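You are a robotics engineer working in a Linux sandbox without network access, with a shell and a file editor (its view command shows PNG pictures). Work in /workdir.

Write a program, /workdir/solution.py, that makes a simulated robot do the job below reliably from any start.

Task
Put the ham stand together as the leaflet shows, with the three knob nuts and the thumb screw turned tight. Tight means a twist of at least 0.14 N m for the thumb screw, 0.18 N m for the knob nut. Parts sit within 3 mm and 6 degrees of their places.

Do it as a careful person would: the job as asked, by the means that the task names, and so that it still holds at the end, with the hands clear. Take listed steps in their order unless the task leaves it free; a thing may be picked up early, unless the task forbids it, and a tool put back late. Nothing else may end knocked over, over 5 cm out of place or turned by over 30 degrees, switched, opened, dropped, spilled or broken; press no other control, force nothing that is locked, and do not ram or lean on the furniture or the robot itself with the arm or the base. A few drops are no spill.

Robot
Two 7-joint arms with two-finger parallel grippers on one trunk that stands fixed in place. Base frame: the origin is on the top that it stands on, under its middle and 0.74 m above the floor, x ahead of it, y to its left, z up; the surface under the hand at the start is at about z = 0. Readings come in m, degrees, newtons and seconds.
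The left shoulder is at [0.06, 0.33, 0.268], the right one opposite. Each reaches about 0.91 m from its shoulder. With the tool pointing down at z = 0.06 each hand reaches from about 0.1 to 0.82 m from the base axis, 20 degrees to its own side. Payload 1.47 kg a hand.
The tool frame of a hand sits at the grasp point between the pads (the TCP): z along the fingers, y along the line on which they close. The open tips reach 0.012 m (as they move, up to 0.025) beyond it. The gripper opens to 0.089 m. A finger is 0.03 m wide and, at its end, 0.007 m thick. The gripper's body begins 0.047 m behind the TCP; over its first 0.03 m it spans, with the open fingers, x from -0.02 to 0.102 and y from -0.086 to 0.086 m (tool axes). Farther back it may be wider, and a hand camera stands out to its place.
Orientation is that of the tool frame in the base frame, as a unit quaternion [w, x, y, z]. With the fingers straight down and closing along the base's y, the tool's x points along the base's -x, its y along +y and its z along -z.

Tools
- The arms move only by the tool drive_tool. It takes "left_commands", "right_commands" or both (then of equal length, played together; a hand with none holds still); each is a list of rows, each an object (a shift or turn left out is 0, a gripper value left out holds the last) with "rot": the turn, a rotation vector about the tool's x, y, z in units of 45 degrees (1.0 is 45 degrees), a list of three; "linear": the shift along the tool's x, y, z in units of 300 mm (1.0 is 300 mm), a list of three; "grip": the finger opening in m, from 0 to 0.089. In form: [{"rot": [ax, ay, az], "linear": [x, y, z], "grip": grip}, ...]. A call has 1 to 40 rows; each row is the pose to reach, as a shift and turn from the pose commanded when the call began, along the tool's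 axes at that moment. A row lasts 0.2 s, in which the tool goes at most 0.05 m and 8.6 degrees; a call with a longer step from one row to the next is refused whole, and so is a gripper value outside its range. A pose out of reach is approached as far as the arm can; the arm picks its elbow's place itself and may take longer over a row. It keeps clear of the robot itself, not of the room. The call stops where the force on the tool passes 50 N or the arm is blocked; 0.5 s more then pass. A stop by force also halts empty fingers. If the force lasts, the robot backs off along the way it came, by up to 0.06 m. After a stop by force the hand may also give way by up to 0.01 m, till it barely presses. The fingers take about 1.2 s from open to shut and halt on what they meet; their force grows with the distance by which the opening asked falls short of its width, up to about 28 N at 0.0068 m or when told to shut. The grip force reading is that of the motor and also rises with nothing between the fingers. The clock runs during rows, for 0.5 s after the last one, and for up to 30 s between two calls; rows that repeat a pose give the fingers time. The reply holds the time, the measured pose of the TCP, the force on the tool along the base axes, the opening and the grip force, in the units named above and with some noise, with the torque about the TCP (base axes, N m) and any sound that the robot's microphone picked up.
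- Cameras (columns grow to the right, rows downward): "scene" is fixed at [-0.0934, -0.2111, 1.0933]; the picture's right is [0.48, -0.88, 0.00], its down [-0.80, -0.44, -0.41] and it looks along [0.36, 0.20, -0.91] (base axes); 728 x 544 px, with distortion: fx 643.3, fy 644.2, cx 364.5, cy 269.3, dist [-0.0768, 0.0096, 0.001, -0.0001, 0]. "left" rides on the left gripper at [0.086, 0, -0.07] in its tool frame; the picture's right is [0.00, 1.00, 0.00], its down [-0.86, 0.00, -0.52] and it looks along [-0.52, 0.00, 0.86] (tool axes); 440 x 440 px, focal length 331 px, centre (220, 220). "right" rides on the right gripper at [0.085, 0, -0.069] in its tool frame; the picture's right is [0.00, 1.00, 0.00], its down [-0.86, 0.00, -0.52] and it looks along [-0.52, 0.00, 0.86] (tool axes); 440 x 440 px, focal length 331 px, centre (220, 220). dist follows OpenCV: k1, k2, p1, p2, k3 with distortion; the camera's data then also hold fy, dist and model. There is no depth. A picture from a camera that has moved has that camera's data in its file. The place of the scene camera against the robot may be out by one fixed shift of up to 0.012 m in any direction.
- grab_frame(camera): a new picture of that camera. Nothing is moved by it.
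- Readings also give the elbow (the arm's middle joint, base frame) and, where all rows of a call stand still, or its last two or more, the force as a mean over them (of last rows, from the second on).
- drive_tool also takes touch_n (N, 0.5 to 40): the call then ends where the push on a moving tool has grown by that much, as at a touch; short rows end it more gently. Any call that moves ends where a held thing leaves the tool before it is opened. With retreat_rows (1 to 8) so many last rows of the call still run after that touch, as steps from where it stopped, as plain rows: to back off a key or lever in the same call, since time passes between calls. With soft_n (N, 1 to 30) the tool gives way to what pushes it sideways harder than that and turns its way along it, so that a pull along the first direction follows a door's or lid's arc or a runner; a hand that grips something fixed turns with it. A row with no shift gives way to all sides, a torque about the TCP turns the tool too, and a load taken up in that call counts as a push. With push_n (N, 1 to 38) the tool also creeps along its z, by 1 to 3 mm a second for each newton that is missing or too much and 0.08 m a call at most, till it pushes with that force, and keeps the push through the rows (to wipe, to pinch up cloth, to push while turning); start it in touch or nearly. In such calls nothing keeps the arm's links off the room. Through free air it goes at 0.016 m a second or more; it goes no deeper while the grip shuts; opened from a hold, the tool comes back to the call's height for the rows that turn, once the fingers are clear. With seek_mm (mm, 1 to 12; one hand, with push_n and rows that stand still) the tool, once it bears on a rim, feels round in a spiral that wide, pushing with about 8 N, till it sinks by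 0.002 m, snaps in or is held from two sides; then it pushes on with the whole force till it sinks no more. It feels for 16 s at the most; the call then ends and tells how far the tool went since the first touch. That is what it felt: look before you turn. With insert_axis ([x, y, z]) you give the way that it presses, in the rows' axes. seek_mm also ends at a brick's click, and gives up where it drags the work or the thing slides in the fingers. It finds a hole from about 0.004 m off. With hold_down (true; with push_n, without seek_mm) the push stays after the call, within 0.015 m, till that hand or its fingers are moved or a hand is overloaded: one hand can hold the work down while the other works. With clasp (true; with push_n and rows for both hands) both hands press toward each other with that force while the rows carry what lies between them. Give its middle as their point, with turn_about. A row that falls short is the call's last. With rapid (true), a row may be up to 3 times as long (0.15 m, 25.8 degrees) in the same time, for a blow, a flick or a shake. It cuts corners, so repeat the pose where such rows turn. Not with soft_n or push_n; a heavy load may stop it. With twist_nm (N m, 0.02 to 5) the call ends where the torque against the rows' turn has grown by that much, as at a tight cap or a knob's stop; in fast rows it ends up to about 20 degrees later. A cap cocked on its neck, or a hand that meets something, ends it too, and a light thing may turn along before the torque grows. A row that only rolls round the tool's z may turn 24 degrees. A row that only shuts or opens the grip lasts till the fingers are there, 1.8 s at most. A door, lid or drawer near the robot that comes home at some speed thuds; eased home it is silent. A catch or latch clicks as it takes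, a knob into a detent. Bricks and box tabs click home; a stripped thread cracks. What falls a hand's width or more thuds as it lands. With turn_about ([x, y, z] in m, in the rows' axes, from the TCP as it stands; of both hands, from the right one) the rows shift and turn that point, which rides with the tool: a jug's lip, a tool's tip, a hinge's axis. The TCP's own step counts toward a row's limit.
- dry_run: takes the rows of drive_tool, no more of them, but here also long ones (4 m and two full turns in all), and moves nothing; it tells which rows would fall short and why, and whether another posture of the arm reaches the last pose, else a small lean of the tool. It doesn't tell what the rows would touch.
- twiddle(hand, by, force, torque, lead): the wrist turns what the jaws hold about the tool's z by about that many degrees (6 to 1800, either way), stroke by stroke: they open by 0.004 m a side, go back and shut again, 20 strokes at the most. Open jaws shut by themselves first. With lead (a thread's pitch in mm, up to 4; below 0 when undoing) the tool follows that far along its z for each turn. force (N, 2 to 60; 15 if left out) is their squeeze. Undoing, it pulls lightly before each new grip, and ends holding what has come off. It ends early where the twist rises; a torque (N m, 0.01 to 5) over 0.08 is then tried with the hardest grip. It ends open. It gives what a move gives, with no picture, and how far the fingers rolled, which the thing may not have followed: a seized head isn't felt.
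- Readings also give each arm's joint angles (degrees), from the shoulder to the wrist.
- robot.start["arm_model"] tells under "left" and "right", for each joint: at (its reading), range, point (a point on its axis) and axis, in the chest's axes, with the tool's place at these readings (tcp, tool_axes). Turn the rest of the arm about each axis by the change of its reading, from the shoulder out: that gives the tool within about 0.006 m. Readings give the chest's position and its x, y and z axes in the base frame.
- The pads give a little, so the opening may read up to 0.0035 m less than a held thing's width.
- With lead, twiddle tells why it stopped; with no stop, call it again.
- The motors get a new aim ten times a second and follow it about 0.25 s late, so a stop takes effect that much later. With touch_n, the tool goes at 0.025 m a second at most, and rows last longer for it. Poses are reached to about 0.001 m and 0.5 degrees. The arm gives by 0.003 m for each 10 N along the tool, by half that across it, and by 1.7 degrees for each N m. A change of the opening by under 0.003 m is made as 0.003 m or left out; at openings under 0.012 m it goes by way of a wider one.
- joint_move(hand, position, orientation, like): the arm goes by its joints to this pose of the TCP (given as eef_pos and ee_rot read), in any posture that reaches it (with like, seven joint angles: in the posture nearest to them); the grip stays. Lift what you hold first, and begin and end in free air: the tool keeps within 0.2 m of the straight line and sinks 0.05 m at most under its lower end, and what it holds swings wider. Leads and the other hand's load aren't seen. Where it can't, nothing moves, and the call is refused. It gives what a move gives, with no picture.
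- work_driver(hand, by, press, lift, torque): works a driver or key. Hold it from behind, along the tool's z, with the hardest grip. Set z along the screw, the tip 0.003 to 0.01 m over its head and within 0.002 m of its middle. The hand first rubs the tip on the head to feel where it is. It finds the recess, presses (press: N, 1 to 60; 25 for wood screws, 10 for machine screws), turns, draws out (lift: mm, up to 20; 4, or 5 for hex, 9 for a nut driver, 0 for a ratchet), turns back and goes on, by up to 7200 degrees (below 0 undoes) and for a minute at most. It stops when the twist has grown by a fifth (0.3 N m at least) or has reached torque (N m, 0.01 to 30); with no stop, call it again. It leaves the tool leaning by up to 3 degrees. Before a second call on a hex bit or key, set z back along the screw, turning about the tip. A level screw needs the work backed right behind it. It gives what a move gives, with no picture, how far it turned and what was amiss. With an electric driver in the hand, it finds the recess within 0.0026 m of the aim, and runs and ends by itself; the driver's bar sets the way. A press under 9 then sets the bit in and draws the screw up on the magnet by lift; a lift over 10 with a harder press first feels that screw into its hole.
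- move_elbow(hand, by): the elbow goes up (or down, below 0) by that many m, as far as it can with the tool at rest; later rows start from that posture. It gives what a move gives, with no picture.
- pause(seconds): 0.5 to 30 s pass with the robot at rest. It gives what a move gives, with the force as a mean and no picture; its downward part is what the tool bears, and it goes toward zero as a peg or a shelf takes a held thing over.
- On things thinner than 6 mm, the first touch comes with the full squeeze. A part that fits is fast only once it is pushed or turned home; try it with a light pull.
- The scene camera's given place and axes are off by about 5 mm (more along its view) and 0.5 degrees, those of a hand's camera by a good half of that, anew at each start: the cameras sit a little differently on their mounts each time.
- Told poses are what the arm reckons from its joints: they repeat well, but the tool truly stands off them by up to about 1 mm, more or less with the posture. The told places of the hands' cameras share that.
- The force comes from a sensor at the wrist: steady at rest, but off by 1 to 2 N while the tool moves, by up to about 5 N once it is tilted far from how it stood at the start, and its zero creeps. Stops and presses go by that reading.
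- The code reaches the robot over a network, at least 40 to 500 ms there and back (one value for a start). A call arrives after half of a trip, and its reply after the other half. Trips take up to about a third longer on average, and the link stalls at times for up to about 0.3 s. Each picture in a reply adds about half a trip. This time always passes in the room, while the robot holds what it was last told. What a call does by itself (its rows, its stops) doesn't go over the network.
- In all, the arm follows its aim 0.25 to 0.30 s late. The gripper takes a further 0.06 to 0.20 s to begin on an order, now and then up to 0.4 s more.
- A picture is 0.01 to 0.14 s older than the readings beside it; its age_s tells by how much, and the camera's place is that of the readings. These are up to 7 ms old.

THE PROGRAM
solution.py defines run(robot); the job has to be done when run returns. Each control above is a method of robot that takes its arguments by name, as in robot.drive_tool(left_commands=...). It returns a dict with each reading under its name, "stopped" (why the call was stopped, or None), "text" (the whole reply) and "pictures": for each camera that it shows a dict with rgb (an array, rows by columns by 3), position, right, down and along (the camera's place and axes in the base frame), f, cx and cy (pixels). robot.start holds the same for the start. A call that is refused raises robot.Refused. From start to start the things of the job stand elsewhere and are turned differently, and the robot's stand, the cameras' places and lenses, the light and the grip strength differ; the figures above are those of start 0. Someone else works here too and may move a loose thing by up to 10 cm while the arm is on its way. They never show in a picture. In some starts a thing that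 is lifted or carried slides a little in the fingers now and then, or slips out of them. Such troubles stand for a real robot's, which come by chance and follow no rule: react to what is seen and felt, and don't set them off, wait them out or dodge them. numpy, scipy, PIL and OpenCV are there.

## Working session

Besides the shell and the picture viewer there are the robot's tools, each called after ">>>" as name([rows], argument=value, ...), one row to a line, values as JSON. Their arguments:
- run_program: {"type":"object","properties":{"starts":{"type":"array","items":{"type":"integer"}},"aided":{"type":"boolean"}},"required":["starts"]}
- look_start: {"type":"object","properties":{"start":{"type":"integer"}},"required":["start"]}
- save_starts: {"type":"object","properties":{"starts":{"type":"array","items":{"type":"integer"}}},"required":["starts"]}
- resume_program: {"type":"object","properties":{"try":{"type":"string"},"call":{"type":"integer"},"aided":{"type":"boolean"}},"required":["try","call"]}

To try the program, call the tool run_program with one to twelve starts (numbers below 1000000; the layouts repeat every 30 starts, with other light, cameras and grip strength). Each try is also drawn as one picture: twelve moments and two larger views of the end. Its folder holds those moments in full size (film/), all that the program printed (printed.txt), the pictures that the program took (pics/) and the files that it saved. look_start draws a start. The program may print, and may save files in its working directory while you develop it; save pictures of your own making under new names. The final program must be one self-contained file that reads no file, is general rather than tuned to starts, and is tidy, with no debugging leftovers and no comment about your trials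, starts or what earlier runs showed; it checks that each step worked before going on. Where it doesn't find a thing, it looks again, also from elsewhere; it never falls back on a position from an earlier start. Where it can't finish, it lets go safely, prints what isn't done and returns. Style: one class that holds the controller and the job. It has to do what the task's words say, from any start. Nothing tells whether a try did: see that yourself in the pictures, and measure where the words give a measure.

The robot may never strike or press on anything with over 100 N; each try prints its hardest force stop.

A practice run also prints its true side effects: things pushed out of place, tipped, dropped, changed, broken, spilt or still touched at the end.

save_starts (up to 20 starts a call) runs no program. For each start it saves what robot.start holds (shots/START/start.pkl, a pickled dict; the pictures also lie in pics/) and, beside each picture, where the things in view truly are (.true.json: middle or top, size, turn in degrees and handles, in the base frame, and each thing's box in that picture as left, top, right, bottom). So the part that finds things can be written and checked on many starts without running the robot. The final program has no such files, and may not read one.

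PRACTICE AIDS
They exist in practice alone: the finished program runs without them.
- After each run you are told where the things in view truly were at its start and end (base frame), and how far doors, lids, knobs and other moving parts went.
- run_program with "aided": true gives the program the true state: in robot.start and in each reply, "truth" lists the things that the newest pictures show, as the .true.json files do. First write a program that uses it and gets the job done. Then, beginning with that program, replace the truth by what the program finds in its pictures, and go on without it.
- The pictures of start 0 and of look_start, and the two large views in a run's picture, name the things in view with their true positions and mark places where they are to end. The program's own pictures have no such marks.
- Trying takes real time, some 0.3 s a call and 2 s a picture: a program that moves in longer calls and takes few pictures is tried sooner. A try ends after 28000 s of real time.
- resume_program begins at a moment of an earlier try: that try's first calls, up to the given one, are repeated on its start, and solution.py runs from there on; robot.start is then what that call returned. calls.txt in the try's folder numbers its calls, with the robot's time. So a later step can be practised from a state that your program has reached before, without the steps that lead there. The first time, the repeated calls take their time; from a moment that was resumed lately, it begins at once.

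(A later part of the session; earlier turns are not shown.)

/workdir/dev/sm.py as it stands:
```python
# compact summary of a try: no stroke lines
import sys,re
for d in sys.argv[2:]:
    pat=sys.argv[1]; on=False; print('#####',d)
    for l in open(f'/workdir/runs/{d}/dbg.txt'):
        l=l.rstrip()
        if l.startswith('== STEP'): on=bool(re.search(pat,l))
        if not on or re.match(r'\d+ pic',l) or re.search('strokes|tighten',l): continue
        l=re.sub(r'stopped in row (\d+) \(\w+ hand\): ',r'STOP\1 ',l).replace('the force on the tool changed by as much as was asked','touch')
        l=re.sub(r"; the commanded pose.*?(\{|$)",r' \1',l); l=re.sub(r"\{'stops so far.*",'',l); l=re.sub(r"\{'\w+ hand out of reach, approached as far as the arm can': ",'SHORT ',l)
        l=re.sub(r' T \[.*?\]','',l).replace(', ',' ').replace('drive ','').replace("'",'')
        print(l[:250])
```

>>> run_program(starts=[328,327,318,329,325,308,305,300,307,323,302,312], aided=true)

```text
start 328: the program ran to its end; ended at 1188 s after 539 calls; force stops 0; side effects: ham arm was dropped, not set down; ham drip was dropped, not set down; ham hoop was dropped, not set down; picture: runs/029_start328/film.png
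truly, at the start (base frame, m): ham stand board middle [0.416, 0.048, 0.029], turned 89.0 degrees; column middle [0.613, -0.209, 0.043], turned -146.0 degrees; square arm middle [0.445, -0.325, 0.067], turned 90.0 degrees; hoop middle [0.36, -0.325, 0.063], turned 90.0 degrees; cradle block middle [0.617, 0.281, 0.01], turned 47.0 degrees; swivel cradle middle [0.486, 0.54, 0.031], turned 64.0 degrees; drip dish middle [0.42, 0.322, 0.012], turned -128.0 degrees; knob nut middle [0.414, -0.209, 0.01], turned -126.0 degrees; knob nut middle [0.176, 0.301, 0.01], turned 40.0 degrees; knob nut middle [0.557, -0.051, 0.01], turned 81.0 degrees; thumb screw middle [0.225, 0.387, 0.019], turned 34.0 degrees; leaflet middle [0.184, -0.023, 0.133], turned 91.0 degrees
truly, at the end (base frame, m): ham stand board middle [0.415, 0.048, 0.029], turned 89.0 degrees; column middle [0.414, -0.086, 0.069], turned -91.0 degrees; square arm middle [0.414, -0.086, 0.094], turned 179.0 degrees; hoop middle [0.58, -0.249, 0.011], turned 93.0 degrees; cradle block middle [0.415, 0.138, 0.036], turned 90.0 degrees; swivel cradle middle [0.415, 0.183, 0.059], turned 89.0 degrees; drip dish middle [0.416, 0.004, 0.035], turned -91.0 degrees; knob nut middle [0.353, -0.086, 0.048], turned 164.0 degrees; knob nut middle [0.416, 0.088, 0.063], turned 62.0 degrees; knob nut middle [0.473, -0.088, 0.048], turned 15.0 degrees; thumb screw middle [0.225, 0.387, 0.019], turned 34.0 degrees
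column: slipped (on purpose)
first knob nut: slipped (on purpose)
cradle block: slipped (on purpose)
third knob nut: slipped (on purpose)
swivel cradle: slipped (on purpose)
square arm: slipped (on purpose)
hoop: slipped (on purpose)
hoop: the hoop did not go in
hoop: the hoop did not go in
hoop: the hoop did not go in
hoop: the hoop did not go in
hoop: the hoop is not where it was
FAILED hoop
drip dish: slipped (on purpose)
drip dish: slipped (on purpose)
drip dish: the drip dish does not sit right
The ham stand is put together.

start 327: the program ran to its end; ended at 1301 s after 580 calls; force stops 0; side effects: none; picture: runs/029_start327/film.png
truly, at the start (base frame, m): ham stand board middle [0.245, 0.2, 0.029], turned -90.0 degrees; column middle [0.417, 0.456, 0.043], turned 97.0 degrees; square arm middle [0.205, 0.575, 0.067], turned -90.0 degrees; hoop middle [0.29, 0.575, 0.063], turned -90.0 degrees; cradle block middle [0.198, -0.104, 0.01], turned -13.0 degrees; swivel cradle middle [0.284, -0.256, 0.031], turned 18.0 degrees; drip dish middle [0.43, 0.077, 0.012], turned -179.0 degrees; knob nut middle [0.077, 0.236, 0.01], turned -95.0 degrees; knob nut middle [0.457, 0.205, 0.01], turned 159.0 degrees; knob nut middle [0.331, -0.063, 0.01], turned -90.0 degrees; thumb screw middle [0.078, -0.212, 0.019], turned -14.0 degrees; leaflet middle [0.597, 0.168, 0.133], turned -88.0 degrees
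truly, at the end (base frame, m): ham stand board middle [0.247, 0.126, 0.029], turned -90.0 degrees; column middle [0.246, 0.262, 0.069], turned 90.0 degrees; square arm middle [0.246, 0.262, 0.094], turned 0.0 degrees; hoop middle [0.246, 0.263, 0.187], turned -90.0 degrees; cradle block middle [0.246, 0.035, 0.036], turned -92.0 degrees; swivel cradle middle [0.244, -0.009, 0.059], turned 85.0 degrees; drip dish middle [0.43, 0.077, 0.012], turned -179.0 degrees; knob nut middle [0.306, 0.261, 0.048], turned -102.0 degrees; thumb screw middle [0.59, 0.626, 0.017], turned -170.0 degrees
column: slipped (on purpose)
first knob nut: slipped (on purpose)
cradle block: slipped (on purpose)
third knob nut: slipped (on purpose)
swivel cradle: slipped (on purpose)
swivel cradle: slipped (on purpose)
square arm: slipped (on purpose)
square arm: no grip fits the arm
square arm: no grip fits the arm
square arm: no grip fits the arm
hoop: the hoop slipped out of the fingers
thumb screw: slipped (on purpose)
thumb screw: the screw slipped out of the fingers
.py", line 1060, in go
    stopped = self.drive([*way[1:], way[-1]], [opening])
  File "solution.py", line 1051, in drive
    self.call("drive_tool", **{self.hand + "_commands": rows}, **options)
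    ~~~~~~~~~^^^^^^^^^^^^^^^^^^^^^^^^^^^^^^^^^^^^^^^^^^^^^^^^^^^^^^^^^^^^
  File "solution.py", line 1033, in call
    self.state = getattr(self.robot, control)(**arguments)
                 ~~~~~~~~~~~~~~~~~~~~~~~~~~~~^^^^^^^^^^^^^
  File "solution.py", line 1802, in g
    if o['time_s']>CAP: raise TimeoutError('time cap')
                        ^^^^^^^^^^^^^^^^^^^^^^^^^^^^^^
TimeoutError: time cap

start 318: the program ran to its end; ended at 1310 s after 596 calls; force stops 0; side effects: ham arm was dropped, not set down; ham block was dropped, not set down; ham hoop was dropped, not set down; picture: runs/029_start318/film.png
truly, at the start (base frame, m): ham stand board middle [0.275, 0.19, 0.029], turned -83.0 degrees; column middle [0.206, 0.473, 0.043], turned -73.0 degrees; square arm middle [0.205, 0.575, 0.067], turned -90.0 degrees; hoop middle [0.29, 0.575, 0.063], turned -90.0 degrees; cradle block middle [0.213, -0.07, 0.01], turned -169.0 degrees; swivel cradle middle [0.03, -0.138, 0.031], turned 120.0 degrees; drip dish middle [0.383, -0.085, 0.012], turned -116.0 degrees; knob nut middle [0.342, 0.451, 0.01], turned -78.0 degrees; knob nut middle [0.444, 0.244, 0.01], turned 19.0 degrees; knob nut middle [0.087, 0.186, 0.01], turned -9.0 degrees; thumb screw middle [0.017, 0.095, 0.019], turned -25.0 degrees; leaflet middle [0.602, 0.167, 0.133], turned -86.0 degrees
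truly, at the end (base frame, m): ham stand board middle [0.276, 0.162, 0.029], turned -83.0 degrees; column middle [0.258, 0.296, 0.069], turned -82.0 degrees; square arm middle [0.257, 0.297, 0.094], turned -172.0 degrees; hoop middle [0.511, 0.503, 0.011], turned -134.0 degrees; cradle block middle [0.288, 0.073, 0.036], turned -82.0 degrees; swivel cradle middle [0.294, 0.029, 0.059], turned 98.0 degrees; drip dish middle [0.581, -0.34, 0.012], turned -150.0 degrees; knob nut middle [0.318, 0.304, 0.048], turned -113.0 degrees; knob nut middle [0.199, 0.288, 0.048], turned -8.0 degrees; knob nut middle [0.281, 0.123, 0.063], turned 142.0 degrees; thumb screw middle [0.017, 0.095, 0.019], turned -25.0 degrees; leaflet middle [0.602, 0.167, 0.133], turned -86.0 degrees
column: slipped (on purpose)
first knob nut: slipped (on purpose)
second knob nut: there is no free way for the right hand
cradle block: slipped (on purpose)
third knob nut: slipped (on purpose)
third knob nut: the nut slipped out of the fingers
third knob nut: the nut slipped out of the fingers
swivel cradle: slipped (on purpose)
swivel cradle: slipped (on purpose)
swivel cradle: the cradle slipped out of the fingers
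square arm: slipped (on purpose)
square arm: the arm slipped out of the fingers
hoop: slipped (on purpose)
.py", line 1060, in go
    stopped = self.drive([*way[1:], way[-1]], [opening])
  File "solution.py", line 1051, in drive
    self.call("drive_tool", **{self.hand + "_commands": rows}, **options)
    ~~~~~~~~~^^^^^^^^^^^^^^^^^^^^^^^^^^^^^^^^^^^^^^^^^^^^^^^^^^^^^^^^^^^^
  File "solution.py", line 1033, in call
    self.state = getattr(self.robot, control)(**arguments)
                 ~~~~~~~~~~~~~~~~~~~~~~~~~~~~^^^^^^^^^^^^^
  File "solution.py", line 1802, in g
    if o['time_s']>CAP: raise TimeoutError('time cap')
                        ^^^^^^^^^^^^^^^^^^^^^^^^^^^^^^
TimeoutError: time cap

start 329: the program ran to its end; ended at 1303 s after 588 calls; force stops 0; side effects: none; picture: runs/029_start329/film.png
truly, at the start (base frame, m): ham stand board middle [0.218, 0.077, 0.029], turned -96.0 degrees; column middle [0.207, 0.368, 0.043], turned -74.0 degrees; square arm middle [0.205, 0.475, 0.067], turned -90.0 degrees; hoop middle [0.29, 0.475, 0.063], turned -90.0 degrees; cradle block middle [0.173, -0.202, 0.01], turned -176.0 degrees; swivel cradle middle [0.302, -0.386, 0.031], turned 81.0 degrees; drip dish middle [0.412, -0.147, 0.012], turned 145.0 degrees; knob nut middle [0.393, 0.303, 0.01], turned -75.0 degrees; knob nut middle [0.398, 0.404, 0.01], turned 137.0 degrees; knob nut middle [0.421, 0.011, 0.01], turned 4.0 degrees; thumb screw middle [0.016, -0.215, 0.019], turned -24.0 degrees; leaflet middle [0.608, 0.087, 0.133], turned -92.0 degrees
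truly, at the end (base frame, m): ham stand board middle [0.217, 0.075, 0.029], turned -96.0 degrees; column middle [0.231, 0.21, 0.069], turned -96.0 degrees; square arm middle [0.231, 0.21, 0.094], turned 174.0 degrees; hoop middle [0.231, 0.209, 0.187], turned -99.0 degrees; cradle block middle [0.207, -0.015, 0.036], turned -98.0 degrees; swivel cradle middle [0.201, -0.059, 0.059], turned 82.0 degrees; drip dish middle [0.263, 0.077, 0.038], turned -118.0 degrees; knob nut middle [0.17, 0.215, 0.048], turned -111.0 degrees; knob nut middle [0.29, 0.204, 0.048], turned 103.0 degrees; knob nut middle [0.213, 0.035, 0.063], turned -35.0 degrees; thumb screw middle [0.231, 0.209, 0.255], turned -125.0 degrees; leaflet middle [0.609, 0.087, 0.133], turned -92.0 degrees
column: slipped (on purpose)
first knob nut: slipped (on purpose)
cradle block: slipped (on purpose)
third knob nut: slipped (on purpose)
swivel cradle: slipped (on purpose)
square arm: slipped (on purpose)
square arm: the fingers did not get hold of the arm
square arm: the square arm did not go in
hoop: slipped (on purpose)
thumb screw: slipped (on purpose)
ol()@inverse(part.grip.pose); part.lost=True
                 ~~~~~~~^^^^^^^^^^
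  File "solution.py", line 1051, in drive
    self.call("drive_tool", **{self.hand + "_commands": rows}, **options)
    ~~~~~~~~~^^^^^^^^^^^^^^^^^^^^^^^^^^^^^^^^^^^^^^^^^^^^^^^^^^^^^^^^^^^^
  File "solution.py", line 1033, in call
    self.state = getattr(self.robot, control)(**arguments)
                 ~~~~~~~~~~~~~~~~~~~~~~~~~~~~^^^^^^^^^^^^^
  File "solution.py", line 1802, in g
    if o['time_s']>CAP: raise TimeoutError('time cap')
                        ^^^^^^^^^^^^^^^^^^^^^^^^^^^^^^
TimeoutError: time cap

start 325: the program ran to its end; ended at 1302 s after 544 calls; force stops 0; side effects: none; picture: runs/029_start325/film.png
truly, at the start (base frame, m): ham stand board middle [0.258, 0.272, 0.029], turned -81.0 degrees; square arm middle [0.255, 0.625, 0.067], turned -90.0 degrees; hoop middle [0.34, 0.625, 0.063], turned -90.0 degrees; cradle block middle [0.213, -0.033, 0.01], turned -10.0 degrees; swivel cradle middle [0.293, -0.187, 0.031], turned 18.0 degrees; drip dish middle [0.517, -0.101, 0.012], turned 174.0 degrees; knob nut middle [0.435, 0.434, 0.01], turned 16.0 degrees; knob nut middle [0.429, 0.1, 0.01], turned 41.0 degrees; knob nut middle [0.472, 0.167, 0.01], turned -142.0 degrees; thumb screw middle [0.105, -0.124, 0.019], turned -140.0 degrees; leaflet middle [0.637, 0.265, 0.133], turned -92.0 degrees
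truly, at the end (base frame, m): ham stand board middle [0.275, 0.157, 0.029], turned -80.0 degrees; column middle [0.252, 0.291, 0.069], turned 100.0 degrees; square arm middle [0.255, 0.625, 0.067], turned -90.0 degrees; hoop middle [0.34, 0.625, 0.063], turned -90.0 degrees; cradle block middle [0.29, 0.068, 0.036], turned -80.0 degrees; swivel cradle middle [0.289, 0.076, 0.057], turned -80.0 degrees; drip dish middle [0.517, -0.101, 0.012], turned 174.0 degrees; knob nut middle [0.31, 0.3, 0.048], turned -5.0 degrees; knob nut middle [0.281, 0.118, 0.063], turned -142.0 degrees; knob nut middle [0.192, 0.28, 0.048], turned -155.0 degrees; thumb screw middle [0.105, -0.124, 0.019], turned -140.0 degrees
column: slipped (on purpose)
first knob nut: slipped (on purpose)
cradle block: slipped (on purpose)
third knob nut: slipped (on purpose)
swivel cradle: slipped (on purpose)
swivel cradle: slipped (on purpose)
swivel cradle: the cradle slipped out of the fingers
swivel cradle: the cradle is not seen in the fingers
swivel cradle: the fingers did not get hold of the cradle
swivel cradle: the cradle is hemmed in
swivel cradle: the cradle is not seen in the fingers
swivel cradle: the fingers did not get hold of the cradle
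swivel cradle: the cradle is not seen in the fingers
.py", line 1060, in go
    stopped = self.drive([*way[1:], way[-1]], [opening])
  File "solution.py", line 1051, in drive
    self.call("drive_tool", **{self.hand + "_commands": rows}, **options)
    ~~~~~~~~~^^^^^^^^^^^^^^^^^^^^^^^^^^^^^^^^^^^^^^^^^^^^^^^^^^^^^^^^^^^^
  File "solution.py", line 1033, in call
    self.state = getattr(self.robot, control)(**arguments)
                 ~~~~~~~~~~~~~~~~~~~~~~~~~~~~^^^^^^^^^^^^^
  File "solution.py", line 1802, in g
    if o['time_s']>CAP: raise TimeoutError('time cap')
                        ^^^^^^^^^^^^^^^^^^^^^^^^^^^^^^
TimeoutError: time cap

start 308: the program ran to its end; ended at 1303 s after 519 calls; force stops 0; side effects: none; picture: runs/029_start308/film.png
truly, at the start (base frame, m): ham stand board middle [0.295, 0.05, 0.029], turned -90.0 degrees; column middle [0.376, 0.3, 0.043], turned -99.0 degrees; square arm middle [0.255, 0.425, 0.067], turned -90.0 degrees; hoop middle [0.34, 0.425, 0.063], turned -90.0 degrees; cradle block middle [0.126, -0.216, 0.01], turned -2.0 degrees; swivel cradle middle [0.403, -0.411, 0.031], turned 158.0 degrees; drip dish middle [0.454, -0.252, 0.012], turned 99.0 degrees; knob nut middle [0.475, 0.065, 0.01], turned -5.0 degrees; knob nut middle [0.255, 0.327, 0.01], turned -59.0 degrees; knob nut middle [0.425, -0.083, 0.01], turned -35.0 degrees; thumb screw middle [0.227, -0.384, 0.012], turned 59.0 degrees; leaflet middle [0.634, 0.157, 0.133], turned -93.0 degrees
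truly, at the end (base frame, m): ham stand board middle [0.294, 0.05, 0.029], turned -90.0 degrees; column middle [0.294, 0.186, 0.069], turned -90.0 degrees; square arm middle [0.293, 0.186, 0.094], turned -89.0 degrees; hoop middle [0.294, 0.186, 0.187], turned 91.0 degrees; cradle block middle [0.296, -0.041, 0.036], turned -87.0 degrees; swivel cradle middle [0.298, -0.086, 0.059], turned 92.0 degrees; drip dish middle [0.292, 0.071, 0.038], turned 77.0 degrees; knob nut middle [0.233, 0.184, 0.048], turned 32.0 degrees; knob nut middle [0.353, 0.185, 0.048], turned -29.0 degrees; leaflet middle [0.634, 0.157, 0.133], turned -93.0 degrees
column: slipped (on purpose)
first knob nut: slipped (on purpose)
cradle block: slipped (on purpose)
third knob nut: slipped (on purpose)
third knob nut: no hand can reach the nut
third knob nut: no grip fits the nut
third knob nut: no grip fits the nut
third knob nut: no grip fits the nut
third knob nut: the nut is not where it was
GAVE UP third knob nut
swivel cradle: slipped (on purpose)
swivel cradle: slipped (on purpose)
square arm: slipped (on purpose)
square arm: no grip fits the arm
hoop: slipped (on purpose)
thumb screw: slipped (on purpose)
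drip dish: slipped (on purpose)
.py", line 1060, in go
    stopped = self.drive([*way[1:], way[-1]], [opening])
  File "solution.py", line 1051, in drive
    self.call("drive_tool", **{self.hand + "_commands": rows}, **options)
    ~~~~~~~~~^^^^^^^^^^^^^^^^^^^^^^^^^^^^^^^^^^^^^^^^^^^^^^^^^^^^^^^^^^^^
  File "solution.py", line 1033, in call
    self.state = getattr(self.robot, control)(**arguments)
                 ~~~~~~~~~~~~~~~~~~~~~~~~~~~~^^^^^^^^^^^^^
  File "solution.py", line 1802, in g
    if o['time_s']>CAP: raise TimeoutError('time cap')
                        ^^^^^^^^^^^^^^^^^^^^^^^^^^^^^^
TimeoutError: time cap

start 305: the program ran to its end; ended at 1306 s after 559 calls; force stops 0; side effects: none; picture: runs/029_start305/film.png
truly, at the start (base frame, m): ham stand board middle [0.279, 0.218, 0.029], turned -87.0 degrees; column middle [0.07, 0.584, 0.043], turned -74.0 degrees; square arm middle [0.205, 0.575, 0.067], turned -90.0 degrees; hoop middle [0.29, 0.575, 0.063], turned -90.0 degrees; cradle block middle [0.037, -0.16, 0.01], turned -106.0 degrees; swivel cradle middle [0.344, -0.237, 0.031], turned 60.0 degrees; drip dish middle [0.476, -0.149, 0.012], turned 139.0 degrees; knob nut middle [0.439, 0.054, 0.01], turned 71.0 degrees; knob nut middle [0.371, 0.446, 0.01], turned -76.0 degrees; knob nut middle [0.45, 0.219, 0.01], turned 78.0 degrees; thumb screw middle [0.099, -0.043, 0.019], turned 75.0 degrees; leaflet middle [0.615, 0.146, 0.133], turned -91.0 degrees
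truly, at the end (base frame, m): ham stand board middle [0.278, 0.19, 0.029], turned -87.0 degrees; column middle [0.273, 0.326, 0.069], turned 93.0 degrees; square arm middle [0.273, 0.326, 0.094], turned -176.0 degrees; hoop middle [0.274, 0.325, 0.187], turned 94.0 degrees; cradle block middle [0.283, 0.1, 0.036], turned -87.0 degrees; swivel cradle middle [0.286, 0.055, 0.059], turned -87.0 degrees; drip dish middle [0.349, 0.19, 0.038], turned -117.0 degrees; knob nut middle [0.144, 0.331, 0.01], turned -98.0 degrees; knob nut middle [0.332, 0.328, 0.048], turned -119.0 degrees; knob nut middle [0.212, 0.322, 0.048], turned 34.0 degrees; thumb screw middle [0.274, 0.325, 0.255], turned 62.0 degrees; leaflet middle [0.615, 0.146, 0.133], turned -91.0 degrees
column: slipped (on purpose)
first knob nut: slipped (on purpose)
cradle block: slipped (on purpose)
third knob nut: no grip fits the nut
third knob nut: the right hand fell short of a pose: out of reach
third knob nut: no grip fits the nut
third knob nut: the right hand fell short of a pose: out of reach
third knob nut: no grip fits the nut
third knob nut: the right hand fell short of a pose: out of reach
third knob nut: the left hand fell short of a pose: out of reach
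third knob nut: the left hand fell short of a pose: out of reach
third knob nut: the left hand fell short of a pose: out of reach
third knob nut: the right hand fell short of a pose: out of reach
FAILED third knob nut
swivel cradle: slipped (on purpose)
swivel cradle: slipped (on purpose)
square arm: slipped (on purpose)
hoop: slipped (on purpose)
thumb screw: slipped (on purpose)
drip dish: slipped (on purpose)
.py", line 1060, in go
    stopped = self.drive([*way[1:], way[-1]], [opening])
  File "solution.py", line 1051, in drive
    self.call("drive_tool", **{self.hand + "_commands": rows}, **options)
    ~~~~~~~~~^^^^^^^^^^^^^^^^^^^^^^^^^^^^^^^^^^^^^^^^^^^^^^^^^^^^^^^^^^^^
  File "solution.py", line 1033, in call
    self.state = getattr(self.robot, control)(**arguments)
                 ~~~~~~~~~~~~~~~~~~~~~~~~~~~~^^^^^^^^^^^^^
  File "solution.py", line 1802, in g
    if o['time_s']>CAP: raise TimeoutError('time cap')
                        ^^^^^^^^^^^^^^^^^^^^^^^^^^^^^^
TimeoutError: time cap

start 300: the program ran to its end; ended at 1130 s after 501 calls; force stops 0; side effects: ham screw on the floor; picture: runs/029_start300/film.png
truly, at the start (base frame, m): ham stand board middle [0.295, 0.05, 0.029], turned -90.0 degrees; column middle [0.211, 0.318, 0.043], turned -100.0 degrees; square arm middle [0.255, 0.425, 0.067], turned -90.0 degrees; hoop middle [0.34, 0.425, 0.063], turned -90.0 degrees; cradle block middle [0.197, -0.224, 0.01], turned 17.0 degrees; swivel cradle middle [0.403, -0.447, 0.031], turned -106.0 degrees; drip dish middle [0.452, -0.202, 0.012], turned 7.0 degrees; knob nut middle [0.061, 0.087, 0.01], turned 35.0 degrees; knob nut middle [0.477, 0.035, 0.01], turned -87.0 degrees; thumb screw middle [0.446, -0.309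, 0.019], turned -32.0 degrees; leaflet middle [0.632, -0.03, 0.133], turned -89.0 degrees
truly, at the end (base frame, m): ham stand board middle [0.294, 0.05, 0.029], turned -90.0 degrees; column middle [0.295, 0.184, 0.069], turned -90.0 degrees; square arm middle [0.294, 0.185, 0.094], turned -180.0 degrees; hoop middle [0.295, 0.184, 0.187], turned -90.0 degrees; cradle block middle [0.295, -0.041, 0.036], turned -90.0 degrees; swivel cradle middle [0.294, -0.086, 0.059], turned -91.0 degrees; drip dish middle [0.293, 0.095, 0.032], turned -89.0 degrees; knob nut middle [0.294, 0.01, 0.063], turned 0.0 degrees; knob nut middle [0.234, 0.185, 0.048], turned -105.0 degrees; knob nut middle [0.354, 0.185, 0.048], turned -154.0 degrees; thumb screw middle [1.748, 0.324, -0.723], turned 3.0 degrees
column: slipped (on purpose)
first knob nut: slipped (on purpose)
cradle block: slipped (on purpose)
third knob nut: slipped (on purpose)
swivel cradle: slipped (on purpose)
square arm: slipped (on purpose)
hoop: slipped (on purpose)
thumb screw: slipped (on purpose)
GAVE UP thumb screw
drip dish: slipped (on purpose)
drip dish: slipped (on purpose)
drip dish: there is no free way for the right hand
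The ham stand is put together.

start 307: the program ran to its end; ended at 1303 s after 542 calls; force stops 1, the hardest at 50 N; side effects: ham column was dropped, not set down; ham hoop was dropped, not set down; ham arm was dropped, not set down; picture: runs/029_start307/film.png
truly, at the start (base frame, m): ham stand board middle [0.284, 0.162, 0.029], turned -90.0 degrees; column middle [0.1, 0.48, 0.043], turned 25.0 degrees; square arm middle [0.255, 0.525, 0.067], turned -90.0 degrees; hoop middle [0.34, 0.525, 0.063], turned -90.0 degrees; cradle block middle [0.465, 0.037, 0.01], turned -106.0 degrees; drip dish middle [0.118, -0.047, 0.012], turned -26.0 degrees; knob nut middle [0.469, 0.261, 0.01], turned -179.0 degrees; knob nut middle [0.439, 0.324, 0.01], turned -90.0 degrees; thumb screw middle [0.194, -0.197, 0.019], turned -91.0 degrees; leaflet middle [0.654, 0.1, 0.133], turned -89.0 degrees
truly, at the end (base frame, m): ham stand board middle [0.283, 0.162, 0.029], turned -90.0 degrees; column middle [0.284, 0.296, 0.069], turned 90.0 degrees; square arm middle [0.284, 0.295, 0.094], turned -180.0 degrees; hoop middle [0.334, 0.396, 0.023], turned 86.0 degrees; cradle block middle [0.283, 0.073, 0.036], turned -90.0 degrees; swivel cradle middle [0.283, 0.028, 0.059], turned -90.0 degrees; drip dish middle [0.118, -0.047, 0.012], turned -26.0 degrees; knob nut middle [0.283, 0.122, 0.063], turned 45.0 degrees; knob nut middle [0.223, 0.297, 0.048], turned -106.0 degrees; knob nut middle [0.343, 0.297, 0.048], turned -108.0 degrees; thumb screw middle [0.194, -0.197, 0.019], turned -91.0 degrees
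column: slipped (on purpose)
first knob nut: slipped (on purpose)
first knob nut: no grip fits the nut
first knob nut: the fingers did not get hold of the nut
cradle block: slipped (on purpose)
third knob nut: slipped (on purpose)
swivel cradle: slipped (on purpose)
swivel cradle: slipped (on purpose)
square arm: slipped (on purpose)
hoop: slipped (on purpose)
.py", line 1060, in go
    stopped = self.drive([*way[1:], way[-1]], [opening])
  File "solution.py", line 1051, in drive
    self.call("drive_tool", **{self.hand + "_commands": rows}, **options)
    ~~~~~~~~~^^^^^^^^^^^^^^^^^^^^^^^^^^^^^^^^^^^^^^^^^^^^^^^^^^^^^^^^^^^^
  File "solution.py", line 1033, in call
    self.state = getattr(self.robot, control)(**arguments)
                 ~~~~~~~~~~~~~~~~~~~~~~~~~~~~^^^^^^^^^^^^^
  File "solution.py", line 1802, in g
    if o['time_s']>CAP: raise TimeoutError('time cap')
                        ^^^^^^^^^^^^^^^^^^^^^^^^^^^^^^
TimeoutError: time cap

start 323: the program ran to its end; ended at 1304 s after 580 calls; force stops 0; side effects: ham drip was dropped, not set down; ham arm was dropped, not set down; ham hoop was dropped, not set down; picture: runs/029_start323/film.png
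truly, at the start (base frame, m): ham stand board middle [0.254, -0.092, 0.029], turned -97.0 degrees; column middle [0.07, 0.204, 0.043], turned -101.0 degrees; square arm middle [0.205, 0.275, 0.067], turned -90.0 degrees; hoop middle [0.29, 0.275, 0.063], turned -90.0 degrees; cradle block middle [0.211, -0.368, 0.01], turned -150.0 degrees; swivel cradle middle [0.301, -0.555, 0.031], turned 113.0 degrees; drip dish middle [0.401, -0.396, 0.012], turned 88.0 degrees; knob nut middle [0.453, 0.099, 0.01], turned 21.0 degrees; knob nut middle [0.397, 0.156, 0.01], turned 59.0 degrees; knob nut middle [0.097, -0.06, 0.01], turned -40.0 degrees; thumb screw middle [0.451, -0.231, 0.019], turned 43.0 degrees; leaflet middle [0.609, -0.128, 0.133], turned -89.0 degrees
truly, at the end (base frame, m): ham stand board middle [0.254, -0.092, 0.029], turned -97.0 degrees; column middle [0.271, 0.042, 0.069], turned -98.0 degrees; square arm middle [0.271, 0.042, 0.094], turned 168.0 degrees; hoop middle [0.272, 0.042, 0.187], turned -103.0 degrees; cradle block middle [0.243, -0.182, 0.036], turned -97.0 degrees; swivel cradle middle [0.237, -0.227, 0.059], turned 83.0 degrees; drip dish middle [0.259, -0.052, 0.035], turned 84.0 degrees; knob nut middle [0.211, 0.049, 0.048], turned 68.0 degrees; knob nut middle [0.33, 0.034, 0.048], turned 8.0 degrees; knob nut middle [0.249, -0.132, 0.063], turned 177.0 degrees; thumb screw middle [0.272, 0.042, 0.255], turned 84.0 degrees; leaflet middle [0.609, -0.128, 0.133], turned -89.0 degrees
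column: slipped (on purpose)
first knob nut: slipped (on purpose)
cradle block: slipped (on purpose)
third knob nut: slipped (on purpose)
swivel cradle: slipped (on purpose)
swivel cradle: slipped (on purpose)
square arm: slipped (on purpose)
square arm: the fingers did not get hold of the arm
hoop: slipped (on purpose)
thumb screw: slipped (on purpose)
drip dish: slipped (on purpose)
drip dish: slipped (on purpose)
.py", line 1060, in go
    stopped = self.drive([*way[1:], way[-1]], [opening])
  File "solution.py", line 1051, in drive
    self.call("drive_tool", **{self.hand + "_commands": rows}, **options)
    ~~~~~~~~~^^^^^^^^^^^^^^^^^^^^^^^^^^^^^^^^^^^^^^^^^^^^^^^^^^^^^^^^^^^^
  File "solution.py", line 1033, in call
    self.state = getattr(self.robot, control)(**arguments)
                 ~~~~~~~~~~~~~~~~~~~~~~~~~~~~^^^^^^^^^^^^^
  File "solution.py", line 1802, in g
    if o['time_s']>CAP: raise TimeoutError('time cap')
                        ^^^^^^^^^^^^^^^^^^^^^^^^^^^^^^
TimeoutError: time cap

start 302: the program ran to its end; ended at 1142 s after 513 calls; force stops 0; side effects: ham nut1 on the floor; picture: runs/029_start302/film.png
truly, at the start (base frame, m): ham stand board middle [0.287, 0.057, 0.029], turned -88.0 degrees; column middle [0.508, 0.342, 0.043], turned 90.0 degrees; square arm middle [0.255, 0.425, 0.067], turned -90.0 degrees; hoop middle [0.34, 0.425, 0.063], turned -90.0 degrees; cradle block middle [0.282, -0.214, 0.01], turned 1.0 degrees; swivel cradle middle [0.484, -0.355, 0.022], turned -25.0 degrees; drip dish middle [0.45, -0.124, 0.012], turned 154.0 degrees; knob nut middle [0.432, 0.408, 0.01], turned 38.0 degrees; knob nut middle [0.439, 0.228, 0.01], turned 121.0 degrees; knob nut middle [0.096, -0.069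, 0.01], turned 51.0 degrees; thumb screw middle [0.163, -0.204, 0.019], turned -138.0 degrees; leaflet middle [0.644, -0.024, 0.133], turned -88.0 degrees
truly, at the end (base frame, m): ham stand board middle [0.285, 0.058, 0.029], turned -88.0 degrees; column middle [0.28, 0.192, 0.069], turned 92.0 degrees; square arm middle [0.28, 0.192, 0.094], turned -175.0 degrees; hoop middle [0.28, 0.192, 0.187], turned 100.0 degrees; cradle block middle [0.288, -0.032, 0.036], turned -88.0 degrees; swivel cradle middle [0.289, -0.076, 0.059], turned 94.0 degrees; drip dish middle [0.485, -0.116, 0.028], turned 145.0 degrees; knob nut middle [0.339, 0.195, 0.048], turned -178.0 degrees; knob nut middle [0.287, 0.018, 0.063], turned 72.0 degrees; thumb screw middle [0.28, 0.192, 0.255], turned -94.0 degrees
column: slipped (on purpose)
first knob nut: slipped (on purpose)
GAVE UP first knob nut
second knob nut: the second knob nut did not go in
cradle block: slipped (on purpose)
third knob nut: slipped (on purpose)
swivel cradle: slipped (on purpose)
swivel cradle: slipped (on purpose)
square arm: slipped (on purpose)
hoop: slipped (on purpose)
thumb screw: slipped (on purpose)
drip dish: slipped (on purpose)
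drip dish: no grip fits the dish
drip dish: no grip fits the dish
drip dish: no grip fits the dish
drip dish: the dish is not where it was
drip dish: no grip fits the dish
drip dish: no grip fits the dish
drip dish: no grip fits the dish
FAILED drip dish
The ham stand is put together.

start 312: the program ran to its end; ended at 1301 s after 561 calls; force stops 0; side effects: ham arm was dropped, not set down; ham hoop was dropped, not set down; picture: runs/029_start312/film.png
truly, at the start (base frame, m): ham stand board middle [0.284, 0.15, 0.029], turned -90.0 degrees; column middle [0.302, 0.44, 0.043], turned -93.0 degrees; square arm middle [0.255, 0.525, 0.067], turned -90.0 degrees; hoop middle [0.34, 0.525, 0.063], turned -90.0 degrees; cradle block middle [0.177, -0.146, 0.01], turned -9.0 degrees; swivel cradle middle [0.448, -0.241, 0.031], turned 122.0 degrees; drip dish middle [0.418, 0.14, 0.012], turned 1.0 degrees; knob nut middle [0.458, 0.243, 0.01], turned -38.0 degrees; knob nut middle [0.358, -0.119, 0.01], turned -51.0 degrees; knob nut middle [0.489, 0.092, 0.01], turned 60.0 degrees; thumb screw middle [0.04, -0.205, 0.019], turned 18.0 degrees
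truly, at the end (base frame, m): ham stand board middle [0.227, 0.134, 0.029], turned -83.0 degrees; column middle [0.212, 0.267, 0.069], turned -83.0 degrees; square arm middle [0.212, 0.267, 0.094], turned -173.0 degrees; hoop middle [0.43, -0.011, 0.011], turned -120.0 degrees; cradle block middle [0.238, 0.044, 0.036], turned -83.0 degrees; swivel cradle middle [0.244, 0.0, 0.059], turned -84.0 degrees; drip dish middle [0.418, 0.14, 0.012], turned 1.0 degrees; knob nut middle [0.271, 0.275, 0.048], turned -66.0 degrees; knob nut middle [0.232, 0.094, 0.063], turned -115.0 degrees; knob nut middle [0.152, 0.261, 0.048], turned 82.0 degrees; thumb screw middle [0.04, -0.205, 0.019], turned 18.0 degrees; leaflet middle [0.64, 0.267, 0.133], turned -95.0 degrees
column: the column is not where it was
column: slipped (on purpose)
first knob nut: slipped (on purpose)
first knob nut: no grip fits the nut
cradle block: slipped (on purpose)
third knob nut: slipped (on purpose)
swivel cradle: slipped (on purpose)
swivel cradle: slipped (on purpose)
square arm: slipped (on purpose)
hoop: slipped (on purpose)
hoop: the board is not where it was
hoop: the hoop did not go in
  self.drive([self.tool()], [opening])
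    ~~~~~~~~~~^^^^^^^^^^^^^^^^^^^^^^^^^^
  File "solution.py", line 1051, in drive
    self.call("drive_tool", **{self.hand + "_commands": rows}, **options)
    ~~~~~~~~~^^^^^^^^^^^^^^^^^^^^^^^^^^^^^^^^^^^^^^^^^^^^^^^^^^^^^^^^^^^^
  File "solution.py", line 1033, in call
    self.state = getattr(self.robot, control)(**arguments)
                 ~~~~~~~~~~~~~~~~~~~~~~~~~~~~^^^^^^^^^^^^^
  File "solution.py", line 1802, in g
    if o['time_s']>CAP: raise TimeoutError('time cap')
                        ^^^^^^^^^^^^^^^^^^^^^^^^^^^^^^
TimeoutError: time cap
```

```bash
cd /workdir; grep -c "DROP" runs/029_*/dbg.txt | tr '\n' ' '; echo; python3 dev/sm.py hoop 029_start328 | grep -v "travel<vantage\|joint " | cut -c1-200 | head -120
```

```text
runs/029_start300/dbg.txt:10 runs/029_start302/dbg.txt:10 runs/029_start305/dbg.txt:9 runs/029_start307/dbg.txt:8 runs/029_start308/dbg.txt:10 runs/029_start312/dbg.txt:8 runs/029_start318/dbg.txt:8 runs/029_start323/dbg.txt:11 runs/029_start325/dbg.txt:6 runs/029_start327/dbg.txt:8 runs/029_start328/dbg.txt:9 runs/029_start329/dbg.txt:8 
##### 029_start328
== STEP hoop after call 285
-- grasp hoop right lean 0 > 1 w 0.022
286 561s travel<grasp r 12  [360.2 -326.2 207.0] y-0.1 F [-0.3 0.0 0.0] w 0.0377 0.0 j [-37 -24 150]
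   fit 73 hoop  0.92/0.93 L328 [-1.3 -0.4 0.0] 0.1d err [-0.1 -0.3 -1.3] yaw-0 tilt 0/0
288 563s move<grasp r 3  [360.3 -325.2 162.9] y-0.1 F [0.0 0.3 0.1] w 0.0377 0.1 j [-33 -26 155]
   fit 74 hoop  0.89/0.91 L419 [-0.2 0.2 0.1] 0.0d err [-0.3 -0.0 -1.2] yaw-0 tilt 0/0
290 564s move<grasp r 2  [359.0 -325.5 162.7] y-0.1 F [-0.2 0.2 0.0] w 0.0377 0.1 j [-33 -26 156]
291 566s feel<grasp r 8 {touch_n: 6} [358.9 -325.9 128.6] y-0.2 F [-0.4 0.1 0.0] w 0.0377 0.1 j [-28 -28 159]
292 567s fingers<grasp r 1  [359.0 -325.8 128.7] y-0.1 F [-0.33 0.02 0.13] w 0.0221 27.8 j [-28 -28 158]
293 570s feel<pick r 8 {touch_n: 12} [358.9 -325.5 158.6] y-0.1 F [-0.1 0.1 -1.4] w 0.0221 27.9 j [-32 -26 156]
294 571s move<pick r 5  [358.8 -325.5 208.3] y-0.1 F [-0.5 0.3 -1.7] w 0.0221 27.9 j [-36 -23 150]
295 574s set_in r 7  [413.8 -84.5 329.0] y-0.9 F [-0.4 0.2 0.0] w 0.0255 0.0 j [-9 -6 110]  {heard: thud}
296 575s fingers<set_in r 1  [413.8 -84.7 329.0] y-0.9 F [-0.35 0.2 0.08] w 0.0109 0.0 j [-9 -6 110]
-- DROP hoop way 5/7
!! TROUBLE slipped (on purpose)
== STEP hoop after call 296
   fit 75 board  0.92/0.92 L1629 [0.4 0.8 -0.1] 0.0d err [0.7 0.5 -0.4] yaw0 tilt 0/0
   fit 76 arm  0.85/0.87 L162 [-0.3 -1.2 -0.1] 0.9d err [0.1 -0.9 -2.1] yaw1 tilt 0/180
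   fit 77 hoop  0.35/0.37 L1865 NONE
   misfit hoop [1.6 -0.3 0.1] -0.6 False
   fit 78 board  0.88/0.88 L2633 [-0.0 0.0 -0.2] 0.0d err [0.7 0.5 -0.6] yaw0 tilt 0/0
   fit 79 arm  0.85/0.85 L240 [0.0 1.0 0.1] 0.8d err [0.1 0.2 -2.2] yaw0 tilt 1/180
   fit 80 hoop  0.31/0.33 L2492 NONE
   misfit hoop [0.4 -0.2 -0.0] 0.2 False
-- find 81 hoop [414.0 -85.0 128.0]
   found True [419.0 -125.0 81.0] err [-0.2 -0.3 -1.4] yaw1 tilt 18/18
-- DRAG hoop [419.0 -125.0 81.0] by [27.0 -65.0 0.0]
315 638s travel r 13  [339.1 -93.3 211.1] y90.3 F [-0.2 0.6 -0.1] w 0.0 20.2 j [-19 3 139]
316 641s travel r 13  [418.3 -125.4 181.7] y-0.1 F [-0.3 0.4 -0.2] w 0.0 20.6 j [-8 7 133]
317 643s feel r 32 {touch_n: 3} [419.5 -125.3 155.6] y-0.1 F [-0.3 0.1 1.1] w 0.0 20.0 j [-5 7 135] STOP8 touch 
318 647s  r 14 {push_n: 5} [445.2 -190.4 150.6] y-0.1 F [-0.1 0.5 0.0] w 0.0 20.5 j [-5 2 136]
319 648s move r 4  [445.5 -190.2 212.7] y0.0 F [-0.3 0.7 -0.6] w 0.0 20.7 j [-10 2 131]
-- find 82 hoop [419.0 -143.0 26.0]
   found True [462.0 -288.0 31.0] err [-0.4 -0.5 -1.3] yaw-1 tilt 103/103
-- DRAGGED hoop [43.0 -162.0 -50.0] of [27.0 -65.0 0.0]
-- grasp hoop right lean 31 > 0 w 0.078
327 688s travel<grasp r 12  [503.1 -249.8 112.3] y-13.8 F [-0.1 1.2 0.0] w 0.0887 0.0 j [24 -8 105]
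   fit 83 hoop  0.80/0.83 L1166 [-0.7 -0.3 0.8] 0.2d err [-1.1 -0.8 -0.5] yaw-1 tilt 103/103
329 689s move<grasp r 3  [488.5 -268.3 73.5] y-13.2 F [-0.3 1.3 0.2] w 0.0887 0.0 j [25 -8 112]
   fit 84 hoop  0.81/0.82 L1449 [0.4 0.4 0.6] 0.2d err [-0.7 -0.4 0.2] yaw-0 tilt 103/103
331 691s move<grasp r 2  [488.7 -268.1 74.3] y-13.6 F [0.3 1.4 0.3] w 0.0887 0.1 j [24 -8 112]
332 693s feel<grasp r 9 {touch_n: 6} [478.6 -283.4 43.6] y-13.1 F [-0.1 1.3 0.2] w 0.0887 0.2 j [26 -9 116]
333 694s fingers<grasp r 1  [478.7 -283.3 43.8] y-13.1 F [-0.08 1.28 0.34] w 0.0779 27.9 j [26 -9 116]
334 696s move<pick r 5  [478.1 -282.4 93.6] y-13.1 F [-0.4 1.4 -1.6] w 0.0779 28.1 j [20 -9 115]
335 698s travel<put_down r 6  [561.8 -227.5 77.9] y-30.3 F [-0.2 0.3 -1.6] w 0.0779 28.1 j [20 -7 118]
   fit 85 hoop held 0.83/0.83 L1746 [-0.2 0.2 -0.0] 0.5d err [-0.5 0.2 -0.1] yaw-30 tilt 90/90
337 699s move<put_down r 3  [561.4 -226.5 33.9] y-29.4 F [-0.2 0.2 -1.5] w 0.0779 27.9 j [25 -8 119]
338 702s feel<put_down r 13 {touch_n: 2.5} [561.8 -226.4 27.8] y-29.4 F [-0.3 0.4 0.2] w 0.0779 27.8 j [26 -8 119] STOP9 touch 
339 703s fingers<release r 1  [561.8 -226.4 27.8] y-29.4 F [-0.11 0.4 0.08] w 0.0887 0.1 j [26 -8 119]
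340 704s move<release r 5  [561.3 -226.3 108.3] y-29.4 F [-0.3 0.3 -0.4] w 0.0887 0.1 j [17 -9 117]
== STEP hoop after call 340
-- grasp hoop right lean 30 > 60 w 0.078
341 706s travel<grasp r 6  [601.1 -249.2 90.5] y-29.9 F [0.0 0.7 -0.5] w 0.0887 0.1 j [45 -4 74]
   fit 86 hoop  0.85/0.86 L1024 [-0.1 0.1 0.0] 0.1d err [0.2 0.2 -0.1] yaw-6 tilt 90/90
343 708s move<grasp r 3  [581.5 -237.5 51.4] y-29.9 F [0.0 0.9 -0.5] w 0.0887 0.2 j [44 -4 83]
   fit 87 hoop  0.87/0.87 L1221 [-0.2 0.3 0.2] 0.1d err [-0.0 0.5 0.1] yaw20 tilt 90/90
345 709s move<grasp r 2  [581.7 -237.9 52.2] y-30.0 F [0.2 0.9 -0.6] w 0.0887 0.1 j [44 -4 83]
346 712s feel<grasp r 9 {touch_n: 6} [565.4 -228.0 21.8] y-29.9 F [0.0 0.4 -0.5] w 0.0887 0.1 j [44 -4 89]
347 713s fingers<grasp r 1  [565.6 -228.2 22.0] y-29.9 F [0.3 0.32 -0.19] w 0.0779 27.9 j [44 -4 89]
348 715s move<pick r 5  [565.5 -228.8 71.2] y-30.0 F [0.1 0.7 -1.8] w 0.0779 27.8 j [39 -4 88]
349 718s travel<set_in r 12  [499.1 -164.6 251.7] y-53.5 F [0.2 1.4 -1.7] w 0.0779 28.3 j [31 -6 72]
350 721s travel<set_in r 12  [414.7 -74.4 279.3] y-90.9 F [-0.9 0.8 -0.8] w 0.0779 27.4 j [30 -11 80]
   fit 88 hoop held 0.87/0.87 L1320 [-0.0 0.1 0.0] 0.2d err [0.6 -0.3 -0.5] yaw0 tilt 1/0
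   fit 89 arm  0.71/0.79 L97 [1.0 1.3 0.0] 1.1d err [1.1 1.5 -2.2] yaw-0 tilt 2/180
352 722s move<set_in r 3  [416.8 -71.1 236.8] y-88.9 F [-0.9 0.4 -0.8] w 0.0779 27.9 j [34 -10 82]
   fit 90 hoop held 0.86/0.86 L1320 [-0.0 0.0 0.0] 0.0d err [-0.5 -0.4 -0.7] yaw-0 tilt 2/2
   fit 91 board  0.95/0.95 L351 [-0.2 0.0 0.1] 0.1d err [0.5 0.5 -0.4] yaw0 tilt 0/0
   fit 92 arm  0.66/0.65 L177 [0.4 -0.1 0.0] 0.1d err [1.2 1.3 -2.0] yaw-0 tilt 2/180
354 724s move<set_in r 2  [416.9 -71.7 232.1] y-88.8 F [-0.9 0.4 -0.6] w 0.0779 28.3 j [33 -10 83]
   above [-0.5 0.4 28.9]
355 726s feel<set_in r 8 {touch_n: 6} [417.2 -71.8 230.1] y-88.9 F [-1.1 0.6 0.8] w 0.0779 28.0 j [34 -10 83] STOP6 touch 
   above [-0.7 -0.1 27.0]
356 743s set_in r 3 {push_n: 10 seek_mm: 3} [420.0 -71.0 229.5] y-89.4 F [-1.17 0.42 7.19] w 0.0779 28.3 j [35 -11 81]  {the right tool went since the first touch: [0.0023 0.0005 -0.0008]}
   above [-0.3 -2.3 26.5]
357 744s move<set_in r 2  [420.0 -72.8 246.3] y-88.2 F [-1.1 0.5 -1.0] w 0.0779 27.9 j [33 -11 81]
!! TROUBLE the hoop did not go in
== STEP hoop after call 357
358 748s travel<set_in r 15  [361.5 -93.9 225.1] y-23.6 F [0.0 1.2 -1.5] w 0.0779 27.7 j [16 0 98]
359 752s travel<set_in r 15  [346.6 -60.6 238.6] y46.2 F [-0.3 0.4 -2.5] w 0.0779 27.7 j [0 -1 119]
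360 755s travel<set_in r 15  [416.1 -93.2 279.4] y88.6 F [-0.9 -1.3 -1.9] w 0.0779 28.2 j [-18 -11 141]
   fit 93 hoop held 0.82/0.82 L1367 [-0.0 -0.3 0.8] 1.5d err [0.0 -0.0 -0.8] yaw-0 tilt 3/3
   fit 94 board  0.95/0.95 L627 [0.8 0.5 0.2] 0.0d err [1.3 1.0 -0.2] yaw0 tilt 0/0
   fit 95 arm  0.70/0.72 L78 [-0.3 -0.7 -0.0] 0.6d err [1.8 1.2 -1.8] yaw1 tilt 1/180
362 757s move<set_in r 3  [417.3 -93.9 236.6] y89.5 F [-0.9 -1.5 -1.9] w 0.0779 28.5 j [-12 -13 143]
   fit 96 hoop held 0.82/0.82 L1370 [-0.1 -0.1 0.2] 0.2d err [-0.0 -0.3 -0.1] yaw0 tilt 1/1
   fit 97 board  0.96/0.96 L1093 [0.1 0.0 0.3] 0.0d err [1.4 1.0 0.1] yaw0 tilt 0/0
   fit 98 arm  0.67/0.71 L154 [-1.3 -0.2 0.0] 0.6d err [0.6 1.0 -1.6] yaw1 tilt 1/180
364 759s move<set_in r 2  [414.7 -94.2 231.3] y91.1 F [-0.8 -1.7 -2.2] w 0.0779 27.5 j [-12 -13 144]
   above [-0.5 -0.1 28.7]
365 761s feel<set_in r 8 {touch_n: 6} [415.2 -93.9 229.7] y90.5 F [-1.1 -1.4 -0.7] w 0.0779 28.7 j [-12 -12 145] STOP7 touch 
   above [-0.2 -0.6 27.1]
366 778s set_in r 3 {push_n: 10 seek_mm: 3} [417.1 -94.2 228.8] y89.2 F [-1.2 -1.49 6.03] w 0.0779 27.9 j [-12 -12 145]  {the right tool went since the first touch: [0.002 0.0001 -0.0008]}
   above [-0.3 -2.3 26.2]
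367 779s move<set_in r 2  [417.5 -94.5 245.7] y90.3 F [-1.0 -1.7 -2.1] w 0.0779 28.1 j [-13 -12 144]
!! TROUBLE the hoop did not go in
== STEP hoop after call 367
368 782s travel<put_down r 13  [521.1 -219.4 231.8] y65.0 F [-0.2 0.3 -2.1] w 0.0779 27.5 j [17 -16 96]
369 786s travel<put_down r 13  [594.1 -391.8 71.2] y30.4 F [-0.1 1.1 -1.9] w 0.0779 27.5 j [46 -26 81]
   fit 99 hoop held 0.85/0.85 L1384 [0.6 0.4 0.1] 0.9d err [-0.3 0.0 -0.2] yaw-6 tilt 90/91
372 788s move<put_down r 3  [593.6 -392.4 28.1] y30.8 F [-0.2 1.1 -1.6] w 0.0779 28.1 j [46 0 83]
373 791s feel<put_down r 14 {touch_n: 2.5} [593.2 -392.8 21.8] y30.8 F [0.3 1.1 -0.1] w 0.0779 27.7 j [46 0 83] STOP10 touch 
374 792s fingers<release r 1  [593.2 -392.8 21.8] y30.8 F [0.14 1.06 -0.28] w 0.0887 0.1 j [46 0 83]
375 794s move<release r 6  [625.2 -373.6 93.2] y30.8 F [0.0 0.9 -0.3] w 0.0887 0.1 j [48 0 68]
== STEP hoop after call 375
-- grasp hoop right lean 30 > 61 w 0.078
376 797s travel<grasp r 13  [628.3 -372.9 92.0] y-59.6 F [0.1 0.9 -0.3] w 0.0887 0.0 j [51 -17 65]
377 800s travel<grasp r 13  [630.0 -370.4 90.5] y-150.2 F [-0.1 0.8 -0.2] w 0.0887 0.0 j [57 -34 61]
   fit 100 hoop  0.73/0.72 L1300 [0.0 0.6 0.2] 0.2d err [-0.3 -0.1 -0.0] yaw-62 tilt 90/90
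380 804s move<grasp r 3  [609.8 -383.0 51.6] y-150.4 F [-0.2 1.2 -0.1] w 0.0887 0.1 j [50 -1 73]
   fit 101 hoop  0.75/0.76 L1660 [0.1 -0.1 0.1] 0.1d err [-0.2 -0.3 0.0] yaw-59 tilt 90/90
382 805s move<grasp r 2  [611.7 -381.3 51.6] y-150.5 F [-0.1 0.9 -0.2] w 0.0887 0.1 j [50 -1 72]
383 807s feel<grasp r 9 {touch_n: 6} [596.4 -390.9 21.8] y-149.7 F [0.0 1.0 0.0] w 0.0887 0.1 j [50 -2 78]
384 809s fingers<grasp r 1  [596.4 -390.9 21.8] y-149.7 F [0.03 1.04 0.13] w 0.0779 28.4 j [50 -2 78]
385 810s move<pick r 5  [595.8 -391.0 72.1] y-149.7 F [-0.2 1.2 -1.9] w 0.0779 27.5 j [45 -2 77]
386 814s travel<set_in r 17  [533.6 -205.5 169.1] y-27.6 F [-0.4 0.9 -1.2] w 0.0779 28.2 j [39 20 78]
387 818s travel<set_in r 17  [414.5 -72.7 281.7] y89.5 F [-1.1 0.2 -1.0] w 0.0779 28.4 j [37 44 78]
   fit 102 hoop held 0.85/0.85 L1985 [0.1 -0.3 -0.2] 0.4d err [-0.0 -0.2 -0.3] yaw-0 tilt 1/1
   fit 103 arm  0.00/0.00 L0 NONE
390 822s move<set_in r 3  [414.4 -71.8 238.8] y90.9 F [-1.0 0.6 -1.0] w 0.0779 27.6 j [32 2 83]
```

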